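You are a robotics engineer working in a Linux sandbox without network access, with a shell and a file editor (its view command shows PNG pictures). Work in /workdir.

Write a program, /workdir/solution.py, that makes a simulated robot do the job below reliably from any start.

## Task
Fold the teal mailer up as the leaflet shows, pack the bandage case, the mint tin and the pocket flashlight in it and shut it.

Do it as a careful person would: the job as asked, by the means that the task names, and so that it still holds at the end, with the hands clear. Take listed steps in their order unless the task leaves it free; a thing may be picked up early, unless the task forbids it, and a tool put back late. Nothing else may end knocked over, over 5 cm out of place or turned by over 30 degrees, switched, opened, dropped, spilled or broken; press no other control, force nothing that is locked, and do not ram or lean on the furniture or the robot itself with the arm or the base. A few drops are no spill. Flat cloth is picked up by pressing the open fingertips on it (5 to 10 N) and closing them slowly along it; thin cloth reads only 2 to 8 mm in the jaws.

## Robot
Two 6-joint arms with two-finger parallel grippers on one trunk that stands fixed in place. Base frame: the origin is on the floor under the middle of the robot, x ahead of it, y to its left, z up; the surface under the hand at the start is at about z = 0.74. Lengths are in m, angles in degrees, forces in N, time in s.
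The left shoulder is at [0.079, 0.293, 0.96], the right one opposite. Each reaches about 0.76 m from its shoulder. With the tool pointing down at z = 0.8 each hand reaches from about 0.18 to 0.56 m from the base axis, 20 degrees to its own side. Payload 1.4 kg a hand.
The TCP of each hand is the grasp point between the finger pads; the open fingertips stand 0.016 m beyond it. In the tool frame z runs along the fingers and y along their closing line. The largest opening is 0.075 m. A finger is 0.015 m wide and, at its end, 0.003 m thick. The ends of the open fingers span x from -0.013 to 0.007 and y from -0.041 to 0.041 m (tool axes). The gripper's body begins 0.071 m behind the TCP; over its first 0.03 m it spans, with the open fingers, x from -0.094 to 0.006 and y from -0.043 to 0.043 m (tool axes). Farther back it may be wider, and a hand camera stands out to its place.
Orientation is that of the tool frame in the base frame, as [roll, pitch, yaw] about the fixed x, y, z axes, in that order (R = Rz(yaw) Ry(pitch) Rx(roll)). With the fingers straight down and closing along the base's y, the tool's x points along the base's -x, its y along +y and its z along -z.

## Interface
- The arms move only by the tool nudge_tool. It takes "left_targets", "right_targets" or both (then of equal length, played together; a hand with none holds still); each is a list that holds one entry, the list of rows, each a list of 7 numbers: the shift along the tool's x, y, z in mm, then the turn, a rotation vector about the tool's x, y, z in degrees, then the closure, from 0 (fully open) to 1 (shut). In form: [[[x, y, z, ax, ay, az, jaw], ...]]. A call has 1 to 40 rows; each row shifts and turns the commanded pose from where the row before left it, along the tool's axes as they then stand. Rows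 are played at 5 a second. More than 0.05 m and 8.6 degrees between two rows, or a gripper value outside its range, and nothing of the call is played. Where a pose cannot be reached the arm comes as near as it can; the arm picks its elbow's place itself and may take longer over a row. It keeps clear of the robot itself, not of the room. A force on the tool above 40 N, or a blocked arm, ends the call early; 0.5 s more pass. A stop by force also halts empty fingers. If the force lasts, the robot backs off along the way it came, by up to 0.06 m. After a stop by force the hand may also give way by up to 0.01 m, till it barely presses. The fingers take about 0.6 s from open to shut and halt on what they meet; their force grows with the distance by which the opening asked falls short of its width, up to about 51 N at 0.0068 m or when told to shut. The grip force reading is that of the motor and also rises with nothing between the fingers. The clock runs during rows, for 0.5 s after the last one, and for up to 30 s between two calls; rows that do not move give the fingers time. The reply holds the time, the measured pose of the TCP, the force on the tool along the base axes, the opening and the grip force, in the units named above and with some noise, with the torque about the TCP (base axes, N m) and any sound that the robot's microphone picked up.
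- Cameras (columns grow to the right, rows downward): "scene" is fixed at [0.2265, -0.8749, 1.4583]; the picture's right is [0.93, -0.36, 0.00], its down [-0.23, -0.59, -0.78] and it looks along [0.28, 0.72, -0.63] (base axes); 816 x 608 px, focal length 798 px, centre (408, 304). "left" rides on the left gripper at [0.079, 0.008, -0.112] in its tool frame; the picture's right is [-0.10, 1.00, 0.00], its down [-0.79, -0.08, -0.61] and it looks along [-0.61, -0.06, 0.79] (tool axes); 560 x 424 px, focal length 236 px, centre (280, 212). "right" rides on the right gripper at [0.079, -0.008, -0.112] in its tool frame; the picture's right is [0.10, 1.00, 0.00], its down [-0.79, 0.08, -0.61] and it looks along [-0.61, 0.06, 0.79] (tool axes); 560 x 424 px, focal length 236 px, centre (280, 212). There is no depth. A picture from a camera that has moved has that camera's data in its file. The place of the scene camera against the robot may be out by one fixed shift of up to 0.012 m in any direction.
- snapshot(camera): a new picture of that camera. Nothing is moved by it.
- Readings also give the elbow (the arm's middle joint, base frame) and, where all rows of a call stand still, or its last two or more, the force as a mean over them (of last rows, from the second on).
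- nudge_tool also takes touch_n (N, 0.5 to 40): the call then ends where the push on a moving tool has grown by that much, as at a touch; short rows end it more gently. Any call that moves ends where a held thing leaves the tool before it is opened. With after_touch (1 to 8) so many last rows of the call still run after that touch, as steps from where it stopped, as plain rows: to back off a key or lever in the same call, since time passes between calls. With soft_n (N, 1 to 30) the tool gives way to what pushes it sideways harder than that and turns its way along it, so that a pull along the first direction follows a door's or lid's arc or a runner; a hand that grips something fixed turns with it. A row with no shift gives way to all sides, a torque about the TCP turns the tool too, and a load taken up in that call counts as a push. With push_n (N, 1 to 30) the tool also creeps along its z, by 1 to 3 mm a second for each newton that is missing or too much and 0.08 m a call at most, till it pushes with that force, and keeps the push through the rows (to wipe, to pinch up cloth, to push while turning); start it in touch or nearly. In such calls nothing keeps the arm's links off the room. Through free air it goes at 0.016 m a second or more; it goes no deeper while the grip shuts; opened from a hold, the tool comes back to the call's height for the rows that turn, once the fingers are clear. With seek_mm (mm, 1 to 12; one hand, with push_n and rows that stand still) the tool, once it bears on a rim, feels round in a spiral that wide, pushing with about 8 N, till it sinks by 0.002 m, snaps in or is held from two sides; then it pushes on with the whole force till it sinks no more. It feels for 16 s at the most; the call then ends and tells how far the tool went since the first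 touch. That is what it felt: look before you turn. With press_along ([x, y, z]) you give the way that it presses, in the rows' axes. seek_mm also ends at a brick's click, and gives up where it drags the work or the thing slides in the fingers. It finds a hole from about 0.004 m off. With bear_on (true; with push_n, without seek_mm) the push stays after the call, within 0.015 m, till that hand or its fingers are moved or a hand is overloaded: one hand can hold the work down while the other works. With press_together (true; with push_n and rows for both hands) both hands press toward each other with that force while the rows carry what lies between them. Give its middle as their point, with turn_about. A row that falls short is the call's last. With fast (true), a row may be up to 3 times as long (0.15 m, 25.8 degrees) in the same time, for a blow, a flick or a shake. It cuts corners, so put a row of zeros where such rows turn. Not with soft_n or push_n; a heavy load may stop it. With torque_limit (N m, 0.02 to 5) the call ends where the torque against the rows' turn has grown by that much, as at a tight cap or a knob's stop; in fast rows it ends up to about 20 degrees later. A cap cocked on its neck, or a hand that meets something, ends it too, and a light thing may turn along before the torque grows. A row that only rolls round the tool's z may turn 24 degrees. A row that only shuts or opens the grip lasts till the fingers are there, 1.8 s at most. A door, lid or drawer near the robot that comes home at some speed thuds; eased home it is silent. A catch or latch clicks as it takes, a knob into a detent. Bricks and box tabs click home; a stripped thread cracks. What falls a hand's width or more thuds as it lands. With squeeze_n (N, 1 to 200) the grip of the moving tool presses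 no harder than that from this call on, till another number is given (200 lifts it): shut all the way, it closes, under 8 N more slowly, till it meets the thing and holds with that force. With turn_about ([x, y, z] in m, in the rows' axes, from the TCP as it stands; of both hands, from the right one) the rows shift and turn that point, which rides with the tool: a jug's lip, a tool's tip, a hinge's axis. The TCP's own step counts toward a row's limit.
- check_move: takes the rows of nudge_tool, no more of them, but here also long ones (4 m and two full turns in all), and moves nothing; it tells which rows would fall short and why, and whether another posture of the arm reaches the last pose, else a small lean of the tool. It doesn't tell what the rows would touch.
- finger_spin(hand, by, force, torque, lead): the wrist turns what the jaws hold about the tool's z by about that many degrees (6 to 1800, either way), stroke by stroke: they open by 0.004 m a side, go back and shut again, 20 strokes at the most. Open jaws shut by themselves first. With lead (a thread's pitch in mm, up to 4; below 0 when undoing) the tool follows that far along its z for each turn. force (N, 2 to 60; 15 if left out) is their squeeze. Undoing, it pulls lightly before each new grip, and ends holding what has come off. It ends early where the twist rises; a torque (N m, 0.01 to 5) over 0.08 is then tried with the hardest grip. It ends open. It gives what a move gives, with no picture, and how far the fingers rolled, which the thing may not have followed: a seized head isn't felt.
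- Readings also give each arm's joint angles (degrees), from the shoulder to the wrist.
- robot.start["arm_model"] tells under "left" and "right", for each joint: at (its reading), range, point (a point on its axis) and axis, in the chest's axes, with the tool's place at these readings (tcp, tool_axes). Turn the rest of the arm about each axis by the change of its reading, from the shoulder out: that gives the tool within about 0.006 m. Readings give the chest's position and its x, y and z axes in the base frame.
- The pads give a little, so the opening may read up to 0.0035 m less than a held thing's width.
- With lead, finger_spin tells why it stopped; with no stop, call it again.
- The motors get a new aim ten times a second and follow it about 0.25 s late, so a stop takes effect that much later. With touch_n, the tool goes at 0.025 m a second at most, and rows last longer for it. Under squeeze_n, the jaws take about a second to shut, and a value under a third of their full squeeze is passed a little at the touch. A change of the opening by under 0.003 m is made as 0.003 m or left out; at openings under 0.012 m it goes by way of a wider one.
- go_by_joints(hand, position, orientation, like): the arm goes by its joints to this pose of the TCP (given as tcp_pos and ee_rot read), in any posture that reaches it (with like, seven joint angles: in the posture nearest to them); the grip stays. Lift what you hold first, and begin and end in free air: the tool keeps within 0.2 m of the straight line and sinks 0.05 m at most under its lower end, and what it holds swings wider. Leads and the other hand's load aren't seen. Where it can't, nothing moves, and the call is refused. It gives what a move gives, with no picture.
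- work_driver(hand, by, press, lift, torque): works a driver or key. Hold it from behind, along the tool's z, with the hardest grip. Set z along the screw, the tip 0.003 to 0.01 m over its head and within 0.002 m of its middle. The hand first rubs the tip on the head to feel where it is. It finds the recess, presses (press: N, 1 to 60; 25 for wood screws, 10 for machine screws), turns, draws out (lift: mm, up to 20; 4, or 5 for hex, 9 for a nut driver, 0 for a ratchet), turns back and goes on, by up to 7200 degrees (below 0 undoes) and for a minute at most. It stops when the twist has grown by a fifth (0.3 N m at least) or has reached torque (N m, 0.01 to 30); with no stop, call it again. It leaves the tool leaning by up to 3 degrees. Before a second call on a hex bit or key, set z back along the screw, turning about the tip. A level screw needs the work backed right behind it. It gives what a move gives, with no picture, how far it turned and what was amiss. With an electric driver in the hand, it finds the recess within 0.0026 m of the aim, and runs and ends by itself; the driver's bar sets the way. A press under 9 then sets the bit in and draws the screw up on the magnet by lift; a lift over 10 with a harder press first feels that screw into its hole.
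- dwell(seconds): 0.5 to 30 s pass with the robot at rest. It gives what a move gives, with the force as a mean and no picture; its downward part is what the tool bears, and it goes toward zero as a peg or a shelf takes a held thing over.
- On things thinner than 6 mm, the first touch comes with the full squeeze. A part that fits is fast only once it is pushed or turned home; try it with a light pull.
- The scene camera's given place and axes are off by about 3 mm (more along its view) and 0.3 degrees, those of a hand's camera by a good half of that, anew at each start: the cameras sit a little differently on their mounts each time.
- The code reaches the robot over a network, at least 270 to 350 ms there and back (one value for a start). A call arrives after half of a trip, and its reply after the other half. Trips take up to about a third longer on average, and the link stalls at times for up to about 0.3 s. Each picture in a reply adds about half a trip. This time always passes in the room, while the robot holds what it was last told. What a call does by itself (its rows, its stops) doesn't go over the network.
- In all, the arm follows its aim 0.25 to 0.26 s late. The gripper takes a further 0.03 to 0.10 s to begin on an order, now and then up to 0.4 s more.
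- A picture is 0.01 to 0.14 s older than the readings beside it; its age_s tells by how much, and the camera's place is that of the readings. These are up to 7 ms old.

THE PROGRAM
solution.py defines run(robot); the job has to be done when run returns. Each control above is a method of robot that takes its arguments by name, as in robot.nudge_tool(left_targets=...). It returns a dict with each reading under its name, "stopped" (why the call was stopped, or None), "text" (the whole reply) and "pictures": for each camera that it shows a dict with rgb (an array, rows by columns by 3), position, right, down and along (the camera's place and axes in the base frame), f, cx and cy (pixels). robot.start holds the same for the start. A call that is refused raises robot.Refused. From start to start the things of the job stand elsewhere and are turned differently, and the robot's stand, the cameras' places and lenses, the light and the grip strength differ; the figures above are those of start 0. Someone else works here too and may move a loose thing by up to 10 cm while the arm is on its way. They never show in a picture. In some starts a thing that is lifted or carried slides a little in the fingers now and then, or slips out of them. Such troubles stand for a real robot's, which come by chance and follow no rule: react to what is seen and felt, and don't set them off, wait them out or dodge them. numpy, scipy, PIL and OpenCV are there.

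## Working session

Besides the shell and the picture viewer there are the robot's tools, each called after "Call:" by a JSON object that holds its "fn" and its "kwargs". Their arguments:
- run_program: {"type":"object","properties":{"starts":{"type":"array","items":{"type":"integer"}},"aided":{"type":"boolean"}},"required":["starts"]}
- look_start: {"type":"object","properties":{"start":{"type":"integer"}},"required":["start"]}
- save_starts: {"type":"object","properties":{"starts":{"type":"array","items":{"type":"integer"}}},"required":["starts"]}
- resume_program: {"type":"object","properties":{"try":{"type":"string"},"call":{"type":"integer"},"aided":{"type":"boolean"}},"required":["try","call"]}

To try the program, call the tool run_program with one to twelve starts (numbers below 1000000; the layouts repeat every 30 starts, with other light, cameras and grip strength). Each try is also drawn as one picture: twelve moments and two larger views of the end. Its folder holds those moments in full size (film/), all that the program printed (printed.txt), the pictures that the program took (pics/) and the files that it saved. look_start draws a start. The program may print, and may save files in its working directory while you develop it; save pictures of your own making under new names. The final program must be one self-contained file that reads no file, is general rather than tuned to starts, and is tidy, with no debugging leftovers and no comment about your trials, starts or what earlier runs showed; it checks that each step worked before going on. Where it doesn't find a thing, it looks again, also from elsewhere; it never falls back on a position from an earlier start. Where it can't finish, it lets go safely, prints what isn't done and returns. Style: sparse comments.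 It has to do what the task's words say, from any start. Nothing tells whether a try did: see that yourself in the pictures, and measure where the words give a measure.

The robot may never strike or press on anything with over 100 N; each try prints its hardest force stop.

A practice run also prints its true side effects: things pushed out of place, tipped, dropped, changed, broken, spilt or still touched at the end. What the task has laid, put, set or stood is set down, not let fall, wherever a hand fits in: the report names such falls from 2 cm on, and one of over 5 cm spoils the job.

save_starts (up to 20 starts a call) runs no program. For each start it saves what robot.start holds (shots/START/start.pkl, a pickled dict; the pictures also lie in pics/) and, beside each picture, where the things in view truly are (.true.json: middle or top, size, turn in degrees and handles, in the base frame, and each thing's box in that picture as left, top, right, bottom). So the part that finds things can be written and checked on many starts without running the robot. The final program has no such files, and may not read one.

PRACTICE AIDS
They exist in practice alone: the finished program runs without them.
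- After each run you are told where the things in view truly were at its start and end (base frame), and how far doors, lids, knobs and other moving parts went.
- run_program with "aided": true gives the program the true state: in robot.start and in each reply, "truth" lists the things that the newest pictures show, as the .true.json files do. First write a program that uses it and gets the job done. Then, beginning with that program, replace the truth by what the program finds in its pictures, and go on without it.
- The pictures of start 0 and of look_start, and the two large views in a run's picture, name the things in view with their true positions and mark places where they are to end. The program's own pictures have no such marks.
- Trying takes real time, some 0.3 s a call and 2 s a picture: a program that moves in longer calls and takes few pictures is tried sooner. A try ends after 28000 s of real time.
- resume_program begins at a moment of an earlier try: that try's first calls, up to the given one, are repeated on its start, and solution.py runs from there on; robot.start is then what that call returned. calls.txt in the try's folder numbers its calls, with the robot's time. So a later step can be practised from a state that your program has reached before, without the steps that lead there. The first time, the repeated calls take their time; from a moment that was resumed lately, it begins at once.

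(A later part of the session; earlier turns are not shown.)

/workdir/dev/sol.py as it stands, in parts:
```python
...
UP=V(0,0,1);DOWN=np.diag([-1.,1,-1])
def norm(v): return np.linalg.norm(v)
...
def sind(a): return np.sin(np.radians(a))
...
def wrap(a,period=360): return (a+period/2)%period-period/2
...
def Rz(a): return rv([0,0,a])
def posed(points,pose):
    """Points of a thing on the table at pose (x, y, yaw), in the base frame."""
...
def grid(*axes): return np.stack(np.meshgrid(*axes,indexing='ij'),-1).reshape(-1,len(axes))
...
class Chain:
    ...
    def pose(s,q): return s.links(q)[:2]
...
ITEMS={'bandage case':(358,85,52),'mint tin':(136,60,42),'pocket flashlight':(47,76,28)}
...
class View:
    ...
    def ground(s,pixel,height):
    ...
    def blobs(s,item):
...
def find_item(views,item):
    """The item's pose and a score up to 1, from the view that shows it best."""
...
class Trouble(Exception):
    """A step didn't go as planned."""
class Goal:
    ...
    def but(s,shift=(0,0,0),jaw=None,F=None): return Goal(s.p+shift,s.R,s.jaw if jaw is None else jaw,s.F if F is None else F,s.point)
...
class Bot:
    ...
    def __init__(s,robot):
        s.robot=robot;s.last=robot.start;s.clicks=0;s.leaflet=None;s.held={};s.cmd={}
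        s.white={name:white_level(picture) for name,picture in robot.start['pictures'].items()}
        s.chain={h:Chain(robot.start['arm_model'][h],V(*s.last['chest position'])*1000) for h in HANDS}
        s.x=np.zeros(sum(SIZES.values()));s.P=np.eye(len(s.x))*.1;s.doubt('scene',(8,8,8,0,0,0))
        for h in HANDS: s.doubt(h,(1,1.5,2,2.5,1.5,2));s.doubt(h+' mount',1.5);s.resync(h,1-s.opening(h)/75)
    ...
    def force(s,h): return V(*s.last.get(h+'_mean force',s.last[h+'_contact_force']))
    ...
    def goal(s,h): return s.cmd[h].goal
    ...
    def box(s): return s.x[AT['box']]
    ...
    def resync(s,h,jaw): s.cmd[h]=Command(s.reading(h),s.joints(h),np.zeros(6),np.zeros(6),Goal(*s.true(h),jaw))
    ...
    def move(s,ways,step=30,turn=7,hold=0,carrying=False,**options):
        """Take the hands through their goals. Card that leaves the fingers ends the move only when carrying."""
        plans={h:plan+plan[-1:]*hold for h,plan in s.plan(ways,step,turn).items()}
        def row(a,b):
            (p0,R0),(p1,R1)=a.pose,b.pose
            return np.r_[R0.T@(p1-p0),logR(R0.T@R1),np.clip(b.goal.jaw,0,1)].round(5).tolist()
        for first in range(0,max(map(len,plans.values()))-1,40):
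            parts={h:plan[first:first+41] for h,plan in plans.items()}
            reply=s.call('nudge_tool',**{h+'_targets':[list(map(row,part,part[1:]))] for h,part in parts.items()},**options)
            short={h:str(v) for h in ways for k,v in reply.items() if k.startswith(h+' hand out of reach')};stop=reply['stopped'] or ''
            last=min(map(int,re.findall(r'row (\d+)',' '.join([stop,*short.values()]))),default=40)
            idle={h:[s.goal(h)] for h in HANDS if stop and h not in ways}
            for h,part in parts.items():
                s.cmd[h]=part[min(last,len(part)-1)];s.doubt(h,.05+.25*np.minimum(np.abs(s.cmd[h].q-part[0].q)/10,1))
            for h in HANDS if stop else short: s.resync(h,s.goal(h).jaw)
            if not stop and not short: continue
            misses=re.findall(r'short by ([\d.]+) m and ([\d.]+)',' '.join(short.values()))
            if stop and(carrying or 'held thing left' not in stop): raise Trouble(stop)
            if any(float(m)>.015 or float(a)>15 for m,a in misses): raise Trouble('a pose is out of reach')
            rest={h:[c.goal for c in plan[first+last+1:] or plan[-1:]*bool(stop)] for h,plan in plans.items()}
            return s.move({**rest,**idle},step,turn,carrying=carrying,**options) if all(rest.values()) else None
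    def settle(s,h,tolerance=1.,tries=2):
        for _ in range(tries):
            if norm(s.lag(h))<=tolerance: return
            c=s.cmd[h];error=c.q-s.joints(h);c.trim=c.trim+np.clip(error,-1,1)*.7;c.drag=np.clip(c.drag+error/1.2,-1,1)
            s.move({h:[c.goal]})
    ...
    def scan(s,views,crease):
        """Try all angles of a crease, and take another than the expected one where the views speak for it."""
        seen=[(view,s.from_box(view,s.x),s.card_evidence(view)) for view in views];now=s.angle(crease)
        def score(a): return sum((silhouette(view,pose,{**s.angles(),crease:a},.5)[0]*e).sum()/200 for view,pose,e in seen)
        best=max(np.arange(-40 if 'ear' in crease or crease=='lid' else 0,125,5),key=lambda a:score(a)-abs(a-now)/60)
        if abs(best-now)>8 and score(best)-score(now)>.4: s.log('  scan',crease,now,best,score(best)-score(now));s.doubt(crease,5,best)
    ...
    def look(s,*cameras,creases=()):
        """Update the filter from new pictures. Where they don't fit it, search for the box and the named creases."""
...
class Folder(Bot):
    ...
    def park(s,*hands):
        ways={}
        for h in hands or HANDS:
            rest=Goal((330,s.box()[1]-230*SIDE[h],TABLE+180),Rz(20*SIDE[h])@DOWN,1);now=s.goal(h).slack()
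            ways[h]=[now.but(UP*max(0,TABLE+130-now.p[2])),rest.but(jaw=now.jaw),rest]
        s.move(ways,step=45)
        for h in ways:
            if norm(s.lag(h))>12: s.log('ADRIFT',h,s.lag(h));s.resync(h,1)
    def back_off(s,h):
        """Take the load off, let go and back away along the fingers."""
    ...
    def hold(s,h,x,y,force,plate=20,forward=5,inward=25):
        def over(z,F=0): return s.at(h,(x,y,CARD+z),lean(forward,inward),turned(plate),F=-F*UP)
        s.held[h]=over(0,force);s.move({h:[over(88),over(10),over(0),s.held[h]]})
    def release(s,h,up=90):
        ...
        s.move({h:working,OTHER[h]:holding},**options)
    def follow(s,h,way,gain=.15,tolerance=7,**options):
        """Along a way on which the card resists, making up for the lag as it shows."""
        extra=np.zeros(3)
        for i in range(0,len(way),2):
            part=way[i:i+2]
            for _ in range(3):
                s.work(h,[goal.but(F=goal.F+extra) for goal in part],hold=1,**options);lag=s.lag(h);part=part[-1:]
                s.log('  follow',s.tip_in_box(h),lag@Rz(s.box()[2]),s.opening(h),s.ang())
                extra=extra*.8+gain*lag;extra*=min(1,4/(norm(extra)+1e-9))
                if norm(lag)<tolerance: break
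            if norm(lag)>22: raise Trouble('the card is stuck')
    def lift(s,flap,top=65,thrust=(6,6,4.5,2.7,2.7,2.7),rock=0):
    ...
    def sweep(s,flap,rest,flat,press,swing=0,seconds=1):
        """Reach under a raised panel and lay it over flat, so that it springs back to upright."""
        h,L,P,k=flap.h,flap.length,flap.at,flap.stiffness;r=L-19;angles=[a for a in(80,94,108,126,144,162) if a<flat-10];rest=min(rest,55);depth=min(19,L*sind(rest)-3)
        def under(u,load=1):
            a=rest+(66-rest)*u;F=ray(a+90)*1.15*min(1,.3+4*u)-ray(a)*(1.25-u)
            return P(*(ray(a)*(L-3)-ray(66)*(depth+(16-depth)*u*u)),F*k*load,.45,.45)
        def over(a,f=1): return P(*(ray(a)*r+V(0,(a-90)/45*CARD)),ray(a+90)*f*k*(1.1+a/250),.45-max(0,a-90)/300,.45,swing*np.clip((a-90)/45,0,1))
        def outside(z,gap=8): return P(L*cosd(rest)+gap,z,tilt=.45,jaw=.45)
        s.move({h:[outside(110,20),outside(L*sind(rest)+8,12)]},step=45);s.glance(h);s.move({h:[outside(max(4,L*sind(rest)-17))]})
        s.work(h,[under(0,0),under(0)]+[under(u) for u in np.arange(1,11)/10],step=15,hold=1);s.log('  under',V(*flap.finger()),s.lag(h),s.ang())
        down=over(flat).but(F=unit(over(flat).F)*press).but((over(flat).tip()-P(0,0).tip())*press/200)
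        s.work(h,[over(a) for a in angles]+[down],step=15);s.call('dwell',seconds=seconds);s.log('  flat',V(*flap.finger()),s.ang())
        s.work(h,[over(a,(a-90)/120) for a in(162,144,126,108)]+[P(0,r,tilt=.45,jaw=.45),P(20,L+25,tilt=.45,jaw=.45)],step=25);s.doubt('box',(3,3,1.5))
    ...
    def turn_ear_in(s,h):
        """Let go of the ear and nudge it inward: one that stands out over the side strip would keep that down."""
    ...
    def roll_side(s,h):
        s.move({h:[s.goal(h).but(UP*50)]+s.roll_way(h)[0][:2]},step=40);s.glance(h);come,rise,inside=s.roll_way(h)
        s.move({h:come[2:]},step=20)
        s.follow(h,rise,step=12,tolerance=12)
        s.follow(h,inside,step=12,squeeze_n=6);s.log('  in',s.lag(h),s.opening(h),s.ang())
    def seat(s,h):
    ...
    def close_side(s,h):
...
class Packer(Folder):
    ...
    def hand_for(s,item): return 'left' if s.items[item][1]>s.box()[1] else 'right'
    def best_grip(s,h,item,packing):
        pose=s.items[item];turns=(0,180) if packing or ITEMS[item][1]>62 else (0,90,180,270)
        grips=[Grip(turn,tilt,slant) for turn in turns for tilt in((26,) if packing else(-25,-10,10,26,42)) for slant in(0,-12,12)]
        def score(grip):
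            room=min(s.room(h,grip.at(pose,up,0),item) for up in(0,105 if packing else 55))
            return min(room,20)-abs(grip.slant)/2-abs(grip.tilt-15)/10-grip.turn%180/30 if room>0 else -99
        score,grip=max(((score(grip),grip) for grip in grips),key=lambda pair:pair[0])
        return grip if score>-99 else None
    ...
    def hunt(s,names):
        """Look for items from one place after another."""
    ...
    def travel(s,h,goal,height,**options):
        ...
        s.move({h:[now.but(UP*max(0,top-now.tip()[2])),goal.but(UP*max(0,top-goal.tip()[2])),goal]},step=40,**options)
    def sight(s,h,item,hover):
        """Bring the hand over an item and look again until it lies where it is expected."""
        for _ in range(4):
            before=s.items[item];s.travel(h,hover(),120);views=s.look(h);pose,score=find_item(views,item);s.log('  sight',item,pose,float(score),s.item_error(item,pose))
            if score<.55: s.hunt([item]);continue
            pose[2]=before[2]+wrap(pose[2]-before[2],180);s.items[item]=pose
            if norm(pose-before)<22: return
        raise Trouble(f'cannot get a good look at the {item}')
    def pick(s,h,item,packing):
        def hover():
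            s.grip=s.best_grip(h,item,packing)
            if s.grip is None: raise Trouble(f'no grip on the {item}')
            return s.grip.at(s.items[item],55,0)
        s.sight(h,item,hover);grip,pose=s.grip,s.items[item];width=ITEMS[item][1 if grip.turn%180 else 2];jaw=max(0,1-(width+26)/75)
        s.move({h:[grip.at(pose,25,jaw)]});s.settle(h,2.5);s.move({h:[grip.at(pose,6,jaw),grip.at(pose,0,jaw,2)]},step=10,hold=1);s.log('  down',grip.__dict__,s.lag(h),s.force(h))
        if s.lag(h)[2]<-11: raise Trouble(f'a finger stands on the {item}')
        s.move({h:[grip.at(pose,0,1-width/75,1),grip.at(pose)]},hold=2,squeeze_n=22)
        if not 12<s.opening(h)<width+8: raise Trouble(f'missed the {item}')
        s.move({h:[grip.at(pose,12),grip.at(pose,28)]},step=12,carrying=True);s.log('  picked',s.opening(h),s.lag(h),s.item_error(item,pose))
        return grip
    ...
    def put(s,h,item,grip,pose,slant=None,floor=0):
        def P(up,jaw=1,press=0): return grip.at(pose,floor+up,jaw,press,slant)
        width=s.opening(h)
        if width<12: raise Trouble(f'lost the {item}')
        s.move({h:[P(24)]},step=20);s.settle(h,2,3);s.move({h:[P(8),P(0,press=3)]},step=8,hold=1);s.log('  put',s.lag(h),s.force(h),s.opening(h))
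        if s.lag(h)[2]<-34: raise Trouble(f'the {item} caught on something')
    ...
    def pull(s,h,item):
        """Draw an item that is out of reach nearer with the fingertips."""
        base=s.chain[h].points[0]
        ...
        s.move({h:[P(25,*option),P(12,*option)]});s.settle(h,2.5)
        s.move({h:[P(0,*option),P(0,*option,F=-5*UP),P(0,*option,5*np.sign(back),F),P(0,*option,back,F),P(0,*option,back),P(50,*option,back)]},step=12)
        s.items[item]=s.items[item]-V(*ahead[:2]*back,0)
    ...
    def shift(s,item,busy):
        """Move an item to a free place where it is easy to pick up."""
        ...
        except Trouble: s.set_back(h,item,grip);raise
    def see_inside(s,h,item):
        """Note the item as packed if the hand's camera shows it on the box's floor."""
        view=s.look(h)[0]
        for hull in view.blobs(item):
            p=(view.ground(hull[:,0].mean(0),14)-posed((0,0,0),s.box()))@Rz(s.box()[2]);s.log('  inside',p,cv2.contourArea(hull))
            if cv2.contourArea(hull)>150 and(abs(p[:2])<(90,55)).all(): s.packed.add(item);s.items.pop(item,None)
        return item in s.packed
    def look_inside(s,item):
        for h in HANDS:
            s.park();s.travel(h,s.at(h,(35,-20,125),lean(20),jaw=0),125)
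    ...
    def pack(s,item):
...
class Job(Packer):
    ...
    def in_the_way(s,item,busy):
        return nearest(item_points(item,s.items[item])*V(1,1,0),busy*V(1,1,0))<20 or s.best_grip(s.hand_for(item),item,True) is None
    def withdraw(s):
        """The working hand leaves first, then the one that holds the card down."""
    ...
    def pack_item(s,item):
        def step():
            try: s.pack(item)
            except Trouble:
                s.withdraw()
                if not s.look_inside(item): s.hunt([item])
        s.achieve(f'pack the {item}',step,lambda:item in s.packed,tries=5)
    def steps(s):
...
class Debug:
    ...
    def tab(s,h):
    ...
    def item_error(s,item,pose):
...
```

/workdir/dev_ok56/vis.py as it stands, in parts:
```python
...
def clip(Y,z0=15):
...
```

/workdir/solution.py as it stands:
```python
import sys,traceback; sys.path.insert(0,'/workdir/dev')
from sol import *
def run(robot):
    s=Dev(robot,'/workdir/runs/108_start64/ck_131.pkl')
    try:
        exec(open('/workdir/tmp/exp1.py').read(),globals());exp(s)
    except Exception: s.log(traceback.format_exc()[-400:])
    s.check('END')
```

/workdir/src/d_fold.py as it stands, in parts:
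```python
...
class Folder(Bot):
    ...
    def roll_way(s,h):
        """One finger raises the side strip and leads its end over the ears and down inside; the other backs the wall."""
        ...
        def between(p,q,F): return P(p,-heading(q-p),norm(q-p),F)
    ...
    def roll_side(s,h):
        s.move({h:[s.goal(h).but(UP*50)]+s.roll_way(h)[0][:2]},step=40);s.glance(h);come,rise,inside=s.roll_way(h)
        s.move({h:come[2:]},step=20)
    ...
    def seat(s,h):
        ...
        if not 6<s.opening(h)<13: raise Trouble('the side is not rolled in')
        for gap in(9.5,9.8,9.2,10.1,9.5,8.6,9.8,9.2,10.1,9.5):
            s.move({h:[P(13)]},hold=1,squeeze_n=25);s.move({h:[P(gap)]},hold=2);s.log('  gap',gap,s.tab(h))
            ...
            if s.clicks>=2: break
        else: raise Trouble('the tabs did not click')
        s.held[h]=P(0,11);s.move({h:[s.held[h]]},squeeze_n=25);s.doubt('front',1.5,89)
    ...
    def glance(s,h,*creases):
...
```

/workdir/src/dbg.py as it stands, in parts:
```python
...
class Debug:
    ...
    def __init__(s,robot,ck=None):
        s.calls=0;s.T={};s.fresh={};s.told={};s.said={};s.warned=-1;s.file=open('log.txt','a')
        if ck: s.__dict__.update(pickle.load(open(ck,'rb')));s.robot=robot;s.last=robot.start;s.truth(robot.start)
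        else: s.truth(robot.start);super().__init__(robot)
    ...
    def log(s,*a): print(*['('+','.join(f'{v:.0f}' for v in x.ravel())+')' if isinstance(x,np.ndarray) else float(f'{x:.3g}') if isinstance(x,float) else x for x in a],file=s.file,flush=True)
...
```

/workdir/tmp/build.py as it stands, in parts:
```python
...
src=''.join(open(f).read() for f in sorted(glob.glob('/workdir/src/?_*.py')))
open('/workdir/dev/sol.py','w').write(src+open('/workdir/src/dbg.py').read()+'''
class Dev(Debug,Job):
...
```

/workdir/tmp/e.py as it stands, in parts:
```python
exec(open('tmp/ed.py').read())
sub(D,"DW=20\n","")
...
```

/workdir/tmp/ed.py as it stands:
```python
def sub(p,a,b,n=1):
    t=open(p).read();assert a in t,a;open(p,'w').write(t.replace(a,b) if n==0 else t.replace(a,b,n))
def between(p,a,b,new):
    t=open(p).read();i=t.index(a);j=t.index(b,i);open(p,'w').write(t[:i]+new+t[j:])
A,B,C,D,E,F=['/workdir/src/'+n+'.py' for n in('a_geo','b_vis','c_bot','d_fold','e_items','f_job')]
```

```bash
cd /workdir; for r in 108_start106 108_start85; do echo "### $r"; cut -c1-150 runs/$r/log.txt | sed -n '/== close the sides/,/== pack the mint/p' | grep -v "^LIMIT" | sed -n '/raised/,$p'; done
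```

```text
### 108_start106
CK 230 raised 463s
look 233 glance 0.0% (409,22,-88) back=84 | T+14,-12,-1 BW=85
  follow (188,22,40) (-0,-4,-2) 17.0 | T+12,-11,-2 RBE=98 RIW=41 ROW=14 RWT=10
  follow (167,18,71) (-0,-0,0) 36.6 | T+11,-10,-3 RIW=33 ROW=40 RWT=7
  follow (130,16,92) (1,2,4) 56.2 | T+10,-10,-3 ROW=67
  follow (87,16,99) (-4,2,6) 62.9 | T+10,-9,-3 ROW=90
  follow (56,22,104) (1,-4,-3) 62.9 | T+10,-9,-3 RFE=96 RIW=51 RWT=15
  follow (48,2,47) (1,16,18) 59.2 | T+10,-9,-3 RIW=113
  follow (45,4,50) (4,14,16) 58.8 | T+10,-9,-3 RWT=12
  follow (49,10,51) (0,8,14) 57.7 | T+11,-10,-3 ROW=88
  follow (61,9,32) (3,9,10) 39.6 | T+11,-10,-3 RBE=90 RFE=91 RIW=135
  follow (60,9,31) (3,9,11) 42.9 | T+11,-10,-3
  follow (63,11,30) (0,7,12) 42.9 | T+11,-10,-3
  follow (76,12,26) (9,6,5) 32.6 | T+11,-10,-3 RIW=138 ROW=90 RWT=16
  follow (79,12,25) (5,6,6) 29.2 | T+11,-10,-3 RWT=22
  follow (81,13,24) (3,5,6) 25.9 | T+11,-10,-3 RIW=133 RWT=28
  in (5,-3,6) 25.9 | T+11,-10,-3
CK 249 rolled 495s
  pinched 14 (100,-38,85) tab 96.7,2.5 o90.3 t63 g9.2/7 F0,-5,23 FW89 BW86
  gap 9.5 tab 96.8,3.0 o90.4 t58 g8.9/15 F-0,-1,3 FW89 BW86
EXTRA 254 heard click, click
  press tab 96.9,-0.0 o89.7 t86 g10.0/2 F-2,-4,28 FW89 BW86
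  open tab 96.8,-0.7 o89.6 t92 g13.7/0 F-3,-4,28 FW89 BW86
  ear (0,-1,-0) | T+17,-13,-0 BW=88 LBE=97 LFE=100 RIW=88 RWT=92
CK 258 right 517s
look 261 glance 0.0% (409,22,-88) lbe=94 rbe=90 ro=90 rt=90 ri=90 | T+17,-13,+1
  follow (-189,19,40) (1,-1,-2) 17.4 | T+17,-13,+1 LIW=42 LOW=15 LWT=8
  follow (-167,18,71) (1,0,-0) 36.6 | T+16,-13,+1 LIW=39 LOW=40
  follow (-128,11,93) (-3,7,2) 56.2 | T+16,-13,+1 LOW=67
  follow (-86,20,105) (2,-2,-0) 62.5 | T+16,-13,+1 LOW=89
  follow (-57,18,101) (1,0,-0) 62.5 | T+16,-13,+1 LIW=55 LWT=12
  follow (-45,-3,51) (-4,21,15) 59.6 | T+16,-13,+1 LIW=108
  follow (-50,8,55) (1,10,10) 57.0 | T+16,-13,+1 LIW=111 LWT=10
  follow (-50,9,56) (1,9,9) 57.0 | T+16,-13,+1
  follow (-62,17,39) (-2,1,2) 40.3 | T+17,-13,+1 LFE=96 LIW=131
  follow (-79,17,30) (-6,1,0) 29.2 | T+17,-13,+1 LBE=90 LFE=90 LIW=139 LWT=15
  in (0,6,0) 29.2 | T+17,-13,+1
CK 272 rolled 540s
  pinched 14 (-98,-39,82) tab 96.5,3.0 o90.4 t58 g9.6/6 F0,-2,16 FW89 BW88
STOP 276 row 3 (left hand): the held thing left the tool; the commanded p
  gap 9.5 tab 96.7,2.9 o90.4 t59 g8.5/57 F-1,-1,5 FW89 BW88
  press tab 96.9,2.9 o90.4 t60 g8.5/57 F-3,-3,27 FW89 BW88
  open tab 92.5,2.0 o89.8 t70 g12.6/0 F-3,-3,26 FW89 BW88
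  gap 9.8 tab 96.8,1.9 o90.0 t69 g8.9/57 F-0,-1,3 FW89 BW88
  press tab 97.0,1.9 o90.0 t69 g8.5/57 F-2,-3,25 FW89 BW88
  open tab 89.0,2.1 o89.5 t72 g15.2/8 F-1,-3,27 FW89 BW88
STOP 286 row 5 (left hand): the held thing left the tool; the commanded p
  gap 9.2 tab 97.0,2.1 o90.1 t67 g8.5/54 F0,-2,3 FW89 BW88
  press tab 96.9,2.1 o90.1 t67 g8.5/54 F-0,-1,26 FW89 BW88
  open tab 89.0,2.1 o89.6 t72 g14.8/8 F-1,-1,26 FW89 BW88
STOP 292 row 8 (left hand): the held thing left the tool; the commanded p
  gap 10.1 tab 96.9,2.0 o90.1 t68 g8.5/42 F-0,-0,4 FW89 BW88
  press tab 96.9,2.0 o90.1 t68 g8.5/43 F-0,-2,26 FW89 BW88
  open tab 89.4,2.1 o89.7 t72 g14.8/6 F0,-2,27 FW89 BW88
STOP 298 row 8 (left hand): the held thing left the tool; the commanded p
  gap 9.5 tab 97.0,1.9 o90.0 t69 g8.9/24 F-0,1,3 FW89 BW87
EXTRA 301 heard click, click
  press tab 96.9,0.6 o89.7 t80 g9.6/2 F-1,0,22 FW89 BW88
  open tab 95.6,0.6 o89.6 t81 g14.1/0 F-3,1,23 FW89 BW89
look 308 erect 0.0% (415,22,-87) back=88 lbe=90 lo=90 lt=90 li=90 | T+14,-13,-1 LIW=95 LWT=84
== pack the mint tin 308 cpu26
### 108_start85
CK 299 raised 572s
look 302 glance 0.0% (404,22,-90) back=85 | T-7,-8,+0 BW=84
  follow (190,19,37) (-2,-1,-0) 17.8 | T-8,-7,-1 RIW=47 ROW=14 RWT=7
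  follow (166,16,70) (1,2,0) 36.9 | T-9,-6,-2 RIW=43 ROW=42
  follow (129,17,97) (2,1,-1) 56.3 | T-9,-6,-2 ROW=68
  follow (87,16,100) (-4,2,5) 62.6 | T-10,-5,-2 RIW=47 ROW=90
  follow (58,19,101) (-1,-1,-0) 62.7 | T-10,-5,-2 RIW=62 RWT=12
  follow (48,3,50) (1,15,15) 57.2 | T-10,-5,-3 LBE=78 RIW=116
  follow (47,3,51) (2,15,15) 57.4 | T-10,-5,-3 RBE=94
  follow (46,3,51) (3,15,14) 57.4 | T-10,-5,-3
  follow (62,16,36) (1,2,5) 47.3 | T-9,-6,-2 RBE=89 RIW=132 RWT=9
  follow (79,16,30) (5,2,1) 31.8 | T-9,-6,-2 RIW=135 RWT=19
  in (2,-5,1) 31.8 | T-9,-6,-2
CK 314 rolled 598s
  pinched 14 (99,-38,87) tab 96.9,2.2 o90.1 t66 g9.2/7 F1,-4,25 FW89 BW85
  gap 9.5 tab 96.8,2.1 o90.3 t67 g8.9/20 F0,-1,4 FW89 BW86
  press tab 96.8,2.3 o90.3 t65 g8.5/48 F1,-2,31 FW89 BW87
  open tab 88.5,2.0 o90.1 t72 g15.5/15 F1,-3,33 FW89 BW87
STOP 322 row 8 (right hand): the held thing left the tool; the commanded 
  gap 9.8 tab 96.9,1.9 o90.3 t69 g9.3/7 F0,-2,8 FW89 BW85
EXTRA 325 heard click, click
  press tab 96.9,0.6 o89.7 t80 g9.3/7 F-1,-1,28 FW89 BW85
  open tab 95.6,0.0 o89.5 t86 g14.1/0 F-1,-3,30 FW89 BW85
  ear (6,-2,5) | T-9,-5,+1 LBE=98 LFE=100 RIW=90 RWT=91
CK 329 right 639s
look 332 glance 0.2% (404,23,-90) lbe=94 rbe=90 ro=90 rt=90 ri=90 | T-9,-6,+1
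  follow (-190,14,36) (2,4,1) 17.7 | T-8,-6,+1 t1 LIW=45 LOW=15 LWT=8
  follow (-165,15,73) (-2,3,-2) 36.9 | T-8,-6,+1 LIW=35 LOW=47 LWT=5
  follow (-127,9,92) (-4,9,4) 56.2 | T-8,-6,+1 LOW=74
  follow (-87,24,105) (4,-6,0) 62.7 | T-8,-6,+1 LIW=41 LOW=91
  follow (-57,21,104) (0,-3,-3) 62.8 | T-8,-6,+1 LIW=59 LWT=12
  follow (-47,-10,44) (-2,28,22) 67.8 | T-8,-6,+1 LBE=90 LIW=112 LOW=79 LWT=5
  follow (-49,-5,46) (-0,23,20) 64.0 | T-7,-6,+1
  follow (-48,-5,46) (-0,23,20) 64.1 | T-7,-6,+0
TROUBLE the card is stuck | T-7,-6,+0
look 345 glance 0.0% (404,23,-90) front=88 lo=51 lt=3 li=60 | T-7,-6,-0 LIW=63 LOW=48
look 348 glance 0.1% (404,24,-90)  | T-7,-7,-0
  follow (-132,11,83) (-5,7,1) 17.5 | T-7,-7,-0 LIW=74 LOW=60
  follow (-120,13,88) (1,5,4) 36.9 | T-7,-7,-0 LIW=79
  follow (-98,15,96) (1,3,2) 56.5 | T-7,-7,-0 LOW=70
  follow (-73,21,101) (2,-3,0) 63.5 | T-7,-7,-0 LOW=76
  follow (-59,20,99) (2,-2,2) 63.5 | T-7,-7,-0 LIW=74 LOW=86
  follow (-48,-11,43) (-1,29,22) 57.8 | T-7,-7,+1 LIW=120
  follow (-49,3,50) (0,15,16) 57.8 | T-6,-7,-0
  follow (-49,5,51) (-0,13,14) 57.8 | T-6,-7,-0 LIW=117
  follow (-61,12,36) (-2,6,6) 42.3 | T-6,-8,-0 LIW=132 LOW=89
  follow (-62,13,35) (-1,5,6) 42.1 | T-6,-8,-0
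  follow (-63,13,35) (-1,5,7) 42.0 | T-6,-8,-0
  follow (-78,13,28) (-6,5,3) 29.7 | T-6,-7,-0 LIW=138
  follow (-79,13,27) (-5,5,3) 29.4 | T-6,-7,-0
  follow (-81,13,26) (-3,5,4) 24.6 | T-6,-7,-0 LIW=134
  in (5,3,4) 24.6 | T-6,-7,-0
CK 363 rolled 700s
  pinched 14 (-98,-41,80) tab 40.3,41.1 o90.4 t2 g8.6/31 F1,-2,20 FW89 BW86
  gap 9.5 tab 40.3,41.4 o90.3 t2 g8.3/55 F-1,-1,2 FW89 BW86
  press tab 40.1,41.6 o90.3 t2 g8.3/55 F0,-3,26 FW89 BW86
  open tab 33.5,58.9 o89.6 t2 g14.2/0 F-2,-2,27 FW89 BW86
  gap 9.8 tab 36.1,49.8 o90.1 t2 g10.2/1 F-0,-2,4 FW89 BW86
EXTRA 373 heard click, click
  press tab 31.0,72.7 o89.6 t2 g9.9/0 F-2,-1,26 FW89 BW88
  open tab 30.8,75.0 o89.6 t2 g13.6/0 F-3,-2,25 FW89 BW88
look 380 erect 0.0% (400,25,-90) back=88 lbe=90 lo=91 lt=90 li=90 | T-2,-9,+0 LIW=90 LWT=90
== pack the mint tin 380 cpu34
```

```bash
cd /workdir; python3 - <<'E'
exec(open('tmp/ed.py').read())
# exact resync at the park pose
sub(C,"s.robot=robot;s.last=robot.start;s.clicks=0;s.leaflet=None;s.held={};s.cmd={}","s.robot=robot;s.last=robot.start;s.clicks=0;s.leaflet=None;s.held={};s.cmd={};s.adrift=set()")
sub(C,"for h in HANDS if stop else short: s.resync(h,s.goal(h).jaw)","for h in HANDS if stop else short: s.resync(h,s.goal(h).jaw);s.adrift.add(h)")
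sub(C,"    def settle(s,h,","""    def anchor(s,h):
        \"\"\"A stop leaves the commanded pose uncertain; in free air, an absolute move makes it known again.\"\"\"
        if h not in s.adrift: return
        p,R=s.cmd[h].pose;s.adrift.remove(h);s.log('  anchor',h,s.lag(h))
        s.call('go_by_joints',hand=h,position=(p/1000).tolist(),orientation=Rotation.from_matrix(R).as_euler('xyz',degrees=True).tolist(),like=list(s.last[h+'_joint angles']))
    def settle(s,h,""")
sub(D,"""        for h in ways:
            if norm(s.lag(h))>12: s.log('ADRIFT',h,s.lag(h));s.resync(h,1)
""","""        for h in ways: s.anchor(h)
""")
sub(C,"""125,5),key""","""100 if crease=='front' else 125,5),key""")
# gentler touch-downs
sub(D,"s.move({h:[over(88),over(10),over(0),s.held[h]]})","s.move({h:[over(88),over(14),over(6),over(2),over(0),s.held[h]]})")
sub(D,"s.move({h:[outside(max(4,L*sind(rest)-17))]})","s.move({h:[outside(max(4,L*sind(rest)-17))]},step=5)")
sub(E,"s.move({h:[grip.at(pose,6,jaw),grip.at(pose,0,jaw,2)]},step=10,hold=1)","s.move({h:[grip.at(pose,up,jaw) for up in(16,10,6,3,1)]+[grip.at(pose,0,jaw,2)]},hold=1)")
sub(E,"s.move({h:[P(8),P(0,press=3)]},step=8,hold=1)","s.move({h:[P(8),P(3),P(0,press=3)]},step=8,hold=1)")
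sub(E,"s.move({h:[P(0,*option),P(0,*option,F=-5*UP)","s.move({h:[P(6,*option),P(2,*option),P(0,*option),P(0,*option,F=-5*UP)")
# roll
sub(D,"def follow(s,h,way,gain=.15,tolerance=7,**options):","def follow(s,h,way,tolerance=7,limit=22,**options):")
sub(D,"extra=extra*.8+gain*lag","extra=extra*.8+.15*lag")
sub(D,"if norm(lag)>22: raise","if norm(lag)>limit: raise")
sub(D,"s.follow(h,inside,step=12,squeeze_n=6)","s.follow(h,inside,limit=38,step=12,squeeze_n=6)")
sub('/workdir/src/dbg.py',"if ck: s.__dict__.update(","s.adrift=set()\n        if ck: s.__dict__.update(")
E
cat > tmp/exp1.py <<'E'
def exp(s):
    call=s.call
    def spy(control,**kw):
        r=call(control,**kw)
        if control=='nudge_tool':
            s.log('   ',s.calls,*[(k[0],round(float(np.abs(np.array(v[0])[:,:6]).max()),3)) for k,v in kw.items() if 'targets' in k],'L',s.lag('left'),s.force('left'),'R',s.lag('right'),s.force('right'))
            if r['stopped']: s.log(r['stopped'])
        return r
    s.call=spy;s.close_side('right');s.turn_ear_in('left')
E
tmp/rx 108_start64 338 "exec(open('/workdir/tmp/exp1.py').read(),globals());exp(s)"
```

```text
(no output)
```

Call:
{"fn": "resume_program", "kwargs": {"try": "108_start64", "call": 338, "aided": true}}

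```text
start 64: the program ran to its end; ended at 690 s after 29 calls; force stops 0; side effects: welcome box right side is still touched; welcome box right inner is still touched; welcome box right roll is still touched; picture: runs/111_start64/film.png
truly, at the start (base frame, m): teal mailer middle [0.481, 0.141, 0.741], turned -36.0 degrees; bandage case middle [0.294, 0.435, 0.748], turned 87.0 degrees; teal mailer inside top [0.484, 0.145, 0.743], turned -36.0 degrees; mint tin middle [0.379, 0.452, 0.748], turned 98.0 degrees; pocket flashlight middle [0.297, -0.439, 0.748], turned 20.0 degrees; teal mailer left inner wall middle [0.307, 0.268, 0.741], turned to 0.0 degrees (shut 90.0, open 0.0); teal mailer left wall top middle [0.338, 0.246, 0.741], turned to 0.0 degrees (shut 90.0, open 0.0); teal mailer left back ear middle [0.434, 0.294, 0.741], turned to 0.0 degrees (shut 90.0, open 0.0); teal mailer left outer wall middle [0.369, 0.223, 0.741], turned to 0.0 degrees (shut 90.0, open 0.0); teal mailer left lid wing middle [0.499, 0.367, 0.741], turned to 0.0 degrees (shut 90.0, open 0.0); teal mailer left front ear middle [0.322, 0.139, 0.741], turned to -0.0 degrees (shut 90.0, open 0.0); teal mailer front wall middle [0.425, 0.063, 0.741], turned to 0.0 degrees (shut 90.0, open 0.0); teal mailer back wall middle [0.539, 0.22, 0.741], turned to -0.0 degrees (shut 90.0, open 0.0); teal mailer lid middle [0.595, 0.297, 0.741], turned to -0.0 degrees (shut 90.0, open 0.0); teal mailer right front ear middle [0.528, -0.011, 0.741], turned to -0.0 degrees (shut 90.0, open 0.0); teal mailer tuck flap middle [0.649, 0.371, 0.741], turned to -0.0 degrees (shut 90.0, open 0.0)
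truly, at the end (base frame, m): teal mailer middle [0.387, 0.028, 0.741], turned -88.0 degrees; bandage case middle [0.46, 0.546, 0.748], turned 32.0 degrees; teal mailer inside top [0.391, 0.028, 0.743], turned -88.0 degrees; mint tin middle [0.379, 0.452, 0.748], turned 98.0 degrees; pocket flashlight middle [0.353, -0.444, 0.748], turned -27.0 degrees; teal mailer right outer wall middle [0.391, -0.075, 0.777], turned to 90.3 degrees (shut 90.0, open 0.0); teal mailer right inner wall middle [0.39, -0.068, 0.777], turned to 89.7 degrees (shut 90.0, open 0.0); teal mailer right back ear middle [0.426, -0.071, 0.777], turned to 89.9 degrees (shut 90.0, open 0.0); teal mailer right wall top middle [0.39, -0.071, 0.812], turned to 90.7 degrees (shut 90.0, open 0.0); teal mailer right front ear middle [0.355, -0.073, 0.777], turned to 89.9 degrees (shut 90.0, open 0.0); teal mailer left lid wing middle [0.451, 0.149, 0.873], turned to -1.5 degrees (shut 90.0, open 0.0); teal mailer left back ear middle [0.419, 0.126, 0.777], turned to 97.2 degrees (shut 90.0, open 0.0); teal mailer left front ear middle [0.349, 0.125, 0.777], turned to 93.1 degrees (shut 90.0, open 0.0); teal mailer back wall middle [0.45, 0.03, 0.777], turned to 87.8 degrees (shut 90.0, open 0.0); teal mailer lid middle [0.455, 0.031, 0.872], turned to -1.4 degrees (shut 90.0, open 0.0); teal mailer right lid wing middle [0.459, -0.088, 0.873], turned to 0.1 degrees (shut 90.0, open 0.0)
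truly, parts that move: teal mailer left inner wall turns from 90 (shut) to 0 (open) degrees: 0 at the start, 0 to 62.8 on the way, 29.1 at the end; teal mailer left wall top turns from 90 (shut) to 0 (open) degrees: 0 at the start, -0.6 to 10.5 on the way, -0.5 at the end; teal mailer left back ear turns from 90 (shut) to 0 (open) degrees: 0 at the start, 0 to 172 on the way, 97.2 at the end; teal mailer left outer wall turns from 90 (shut) to 0 (open) degrees: 0 at the start, 0 to 0.9 on the way, 0.2 at the end; teal mailer left lid wing turns from 90 (shut) to 0 (open) degrees: 0 at the start, -3.7 to 0.2 on the way, -1.5 at the end; teal mailer left front ear turns from 90 (shut) to 0 (open) degrees: -0 at the start, -16.4 to 164 on the way, 93.1 at the end; teal mailer front wall turns from 90 (shut) to 0 (open) degrees: 0 at the start, 0 to 88.5 on the way, 87.1 at the end; teal mailer back wall turns from 90 (shut) to 0 (open) degrees: -0 at the start, -0 to 90.1 on the way, 87.8 at the end
```

```bash
cd /workdir; tmp/lg '/follow/d'
```

```text
    339 ('r', 35.23) L (8,-3,9) (-2,1,8) R (-15,187,22) (-0,0,1)
look 341 glance 0.0% (395,19,-91) back=83 | T-0,+10,+1 BW=84
    342 ('r', 19.559) L (8,-3,9) (-3,1,8) R (13,-14,73) (-0,-2,2)
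    343 ('r', 9.767) ('l', 0.722) L (9,-2,9) (-1,0,8) R (-7,-67,-12) (0,-3,-2)
    344 ('r', 7.739) ('l', 0.827) L (9,-2,9) (-3,1,8) R (-6,-16,-26) (-0,-3,-0)
    345 ('r', 8.676) ('l', 2.296) L (8,-3,9) (0,0,7) R (5,-34,-9) (-0,-2,-1)
    346 ('r', 11.222) ('l', 3.494) L (8,-3,9) (-2,1,7) R (-4,-44,1) (-2,-3,2)
    347 ('r', 8.513) ('l', 0.809) L (8,-4,9) (-3,1,9) R (-8,-32,2) (-0,-2,1)
    348 ('r', 17.365) ('l', 2.163) L (9,-1,9) (-2,2,9) R (8,-14,56) (-0,-0,1)
    349 ('r', 22.114) ('l', 1.933) L (9,-1,9) (-1,1,8) R (6,-6,18) (-1,-0,1)
    350 ('r', 3.074) ('l', 0.516) L (9,-1,9) (-1,1,8) R (6,-6,18) (-0,-1,1)
    351 ('r', 16.274) ('l', 0.346) L (9,-2,9) (1,-0,6) R (5,2,35) (-1,0,8)
    352 ('r', 0.94) ('l', 0.299) L (9,-2,9) (-1,1,7) R (4,-5,13) (-2,0,7)
    353 ('r', 0.508) ('l', 0.15) L (9,-2,9) (-1,2,7) R (4,-5,13) (-2,-0,8)
    354 ('r', 3.483) ('l', 0.08) L (9,-2,9) (-2,2,10) R (4,-1,14) (-4,0,10)
    355 ('r', 11.119) ('l', 5.261) L (9,-3,10) (-1,-0,9) R (1,-6,7) (-3,0,7)
STOP 356 row 1 (right hand): the held thing left the tool; the commanded 
    356 ('r', 1.954) ('l', 0.554) L (7,-3,8) (-0,-0,1) R (1,-6,5) (0,-0,0)
stopped in row 1 (right hand): the held thing left the tool; the commanded pose is now the measured one
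    357 ('r', 4.901) ('l', 17.891) L (4,1,1) (3,0,5) R (1,3,0) (0,3,-1)
  in (2,-3,6) 18.9 | T-4,+12,+0
    358 ('l', 11.699) L (17,-3,10) (3,-0,4) R (3,-2,6) (1,3,-2)
CK 358 rolled 668s
    359 ('r', 6.517) L (7,-4,7) (3,-0,5) R (2,1,8) (-2,-1,-0)
    360 ('r', 17.358) L (8,-4,8) (4,-0,3) R (4,-2,8) (-4,-3,23)
  pinched 14 (98,-40,84) tab 96.9,2.7 o90.3 t61 g8.5/36 F3,-4,23 FW87 BW84
    361 ('r', 15.443) L (8,-5,8) (3,-1,4) R (2,-3,-9) (-1,-1,5)
    362 ('r', 0.0) L (8,-5,8) (3,-0,5) R (1,-3,-7) (-1,-1,5)
  gap 9.5 tab 96.4,2.8 o90.4 t60 g9.6/2 F1,-1,5 FW87 BW84
EXTRA 363 heard click, click
    363 ('r', 15.053) L (12,-5,10) (3,-1,3) R (8,-0,6) (-3,1,27)
  press tab 96.8,-0.5 o89.6 t90 g9.6/1 F-0,-3,27 FW87 BW84
    364 ('r', 3.81) L (13,-5,11) (2,-0,4) R (8,-2,4) (-3,1,28)
  open tab 95.8,-0.6 o89.6 t91 g13.3/0 F-1,-3,28 FW87 BW84
    365 ('r', 14.645) L (13,-5,11) (2,-1,3) R (3,-3,-3) (-5,-2,20)
    366 ('l', 19.425) L (3,10,2) (2,-2,-3) R (3,-3,-3) (-3,-1,19)
  ear (2,-1,2) | T-8,+9,+3 BW=88 LBE=97 RIW=90 RWT=91
    367 ('l', 19.035) L (21,1,-67) (-1,2,-2) R (3,-3,-3) (-3,0,19)
CK 367 END 689s
```

```bash
cd /workdir; python3 - <<'E'
exec(open('tmp/ed.py').read())
sub(D,"s.move({h:[s.goal(h).but(UP*50)]+s.roll_way(h)[0][:2]},step=40);s.glance(h)","high,near=s.roll_way(h)[0][:2];s.move({h:[s.goal(h).but(UP*50),high]},step=40);s.anchor(h);s.move({h:[near]},step=40);s.glance(h)")
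between(D,"        for gap in(9.5,9.8,9.2,10.1","        else: raise Trouble('the tabs did not click')","""        for gap in(9.5,9.8,9.2,10.1)*4:
            s.move({h:[P(13)]},hold=1,squeeze_n=25);s.move({h:[P(gap)]},hold=2);s.log('  gap',gap,s.tab(h))
            if s.last[h+'_gripper_force']>32: continue
            s.move({h:[P(gap,25)]},hold=6);press=25+np.clip(28-s.force(h)[2],-4,6)
            if s.clicks<2: s.call('dwell',seconds=5)
            s.log('  press',s.tab(h));s.move({h:[P(14,press)]},hold=8);s.log('  open',s.tab(h))
            if s.clicks>=2: break
""")
between(E,"    def sight(s,h,item,hover):","    def pick(s,h,item,packing):",'''    def sight(s,h,item,hover):
        """Bring the hand over an item and look again until it lies where it is expected."""
        for _ in range(4):
            before=s.items[item];s.travel(h,hover(),120);views=s.look(h);pose,score=find_item(views,item);s.log('  sight',item,pose,float(score),s.item_error(item,pose))
            if score<.55: s.hunt([item]);pose=s.items[item]
            pose[2]=before[2]+wrap(pose[2]-before[2],180);s.items[item]=pose
            if norm(pose-before)<22: return s.travel(h,hover(),120) if score<.55 else None
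        raise Trouble(f'cannot get a good look at the {item}')
''')
between(E,"    def see_inside(s,h,item):","    def look_inside(s,item):",'''    def see_inside(s,h,item):
        """Note the item as packed if the hand's camera shows it on the box's floor."""
        view=s.look(h)[0];_,length,width=ITEMS[item]
        for hull in view.blobs(item):
            P=(np.array([view.ground(pixel,14) for pixel in hull[:,0]])-posed((0,0,0),s.box()))@Rz(s.box()[2]);share=cv2.contourArea(np.float32(P[:,:2]))/length/width
            s.log('  inside',P.mean(0),share)
            if share>.55 and(abs(P.mean(0)[:2])<(90,48)).all(): s.packed.add(item);s.items.pop(item,None)
        return item in s.packed
''')
sub(E,"def best_grip(s,h,item,packing):","def best_grip(s,h,item,packing,spare=0):")
sub(E,"if room>0 else -99","if room>spare else -99")
sub(F,"s.best_grip(s.hand_for(item),item,True) is None\n","s.best_grip(s.hand_for(item),item,True,7) is None\n")
sub(F,"""            try: s.pack(item)
""","""            try:
                if s.best_grip(s.hand_for(item),item,True): s.pack(item)
                else: s.shift(item,posed(grid(range(-200,201,20),range(-80,141,20),[0]),s.box()))
""")
sub(F,"lambda:item in s.packed,tries=5)","lambda:item in s.packed,tries=7)")
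E
sed -n '/def seat/,/def leave_wall/p' src/d_fold.py; tmp/rs; cat solution.py
```

```text
    def seat(s,h):
        """Pinch the rolled wall, ease the grip so that the tabs stay over their slots, and press with the palm."""
        def P(gap,F=0): return s.at(h,(100,-36,79+2*(F==0)),lean(40),(0,1,0),1-gap/75,F=-F*UP,depth=-71)
        s.clicks=0;s.move({h:[P(0).but(UP*11)]},hold=3,squeeze_n=9)
        for F in(14,19,24):
            s.move({h:[P(0,F)]},hold=3);s.log('  pinched',F,s.tip_in_box(h),s.tab(h))
            if s.opening(h)<10: break
        if not 6<s.opening(h)<13: raise Trouble('the side is not rolled in')
        for gap in(9.5,9.8,9.2,10.1)*4:
            s.move({h:[P(13)]},hold=1,squeeze_n=25);s.move({h:[P(gap)]},hold=2);s.log('  gap',gap,s.tab(h))
            if s.last[h+'_gripper_force']>32: continue
            s.move({h:[P(gap,25)]},hold=6);press=25+np.clip(28-s.force(h)[2],-4,6)
            if s.clicks<2: s.call('dwell',seconds=5)
            s.log('  press',s.tab(h));s.move({h:[P(14,press)]},hold=8);s.log('  open',s.tab(h))
            if s.clicks>=2: break
        else: raise Trouble('the tabs did not click')
        s.held[h]=P(0,11);s.move({h:[s.held[h]]},squeeze_n=25);s.doubt('front',1.5,89)
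        for crease in('outer','top','inner','front ear','back ear'): s.doubt(f'{h} {crease}',1,90)
    def leave_wall(s,h):
import sys; sys.path.insert(0,'/workdir/dev')
from sol import *
def run(robot):
    s=Dev(robot)
    pass
    s.go()
```

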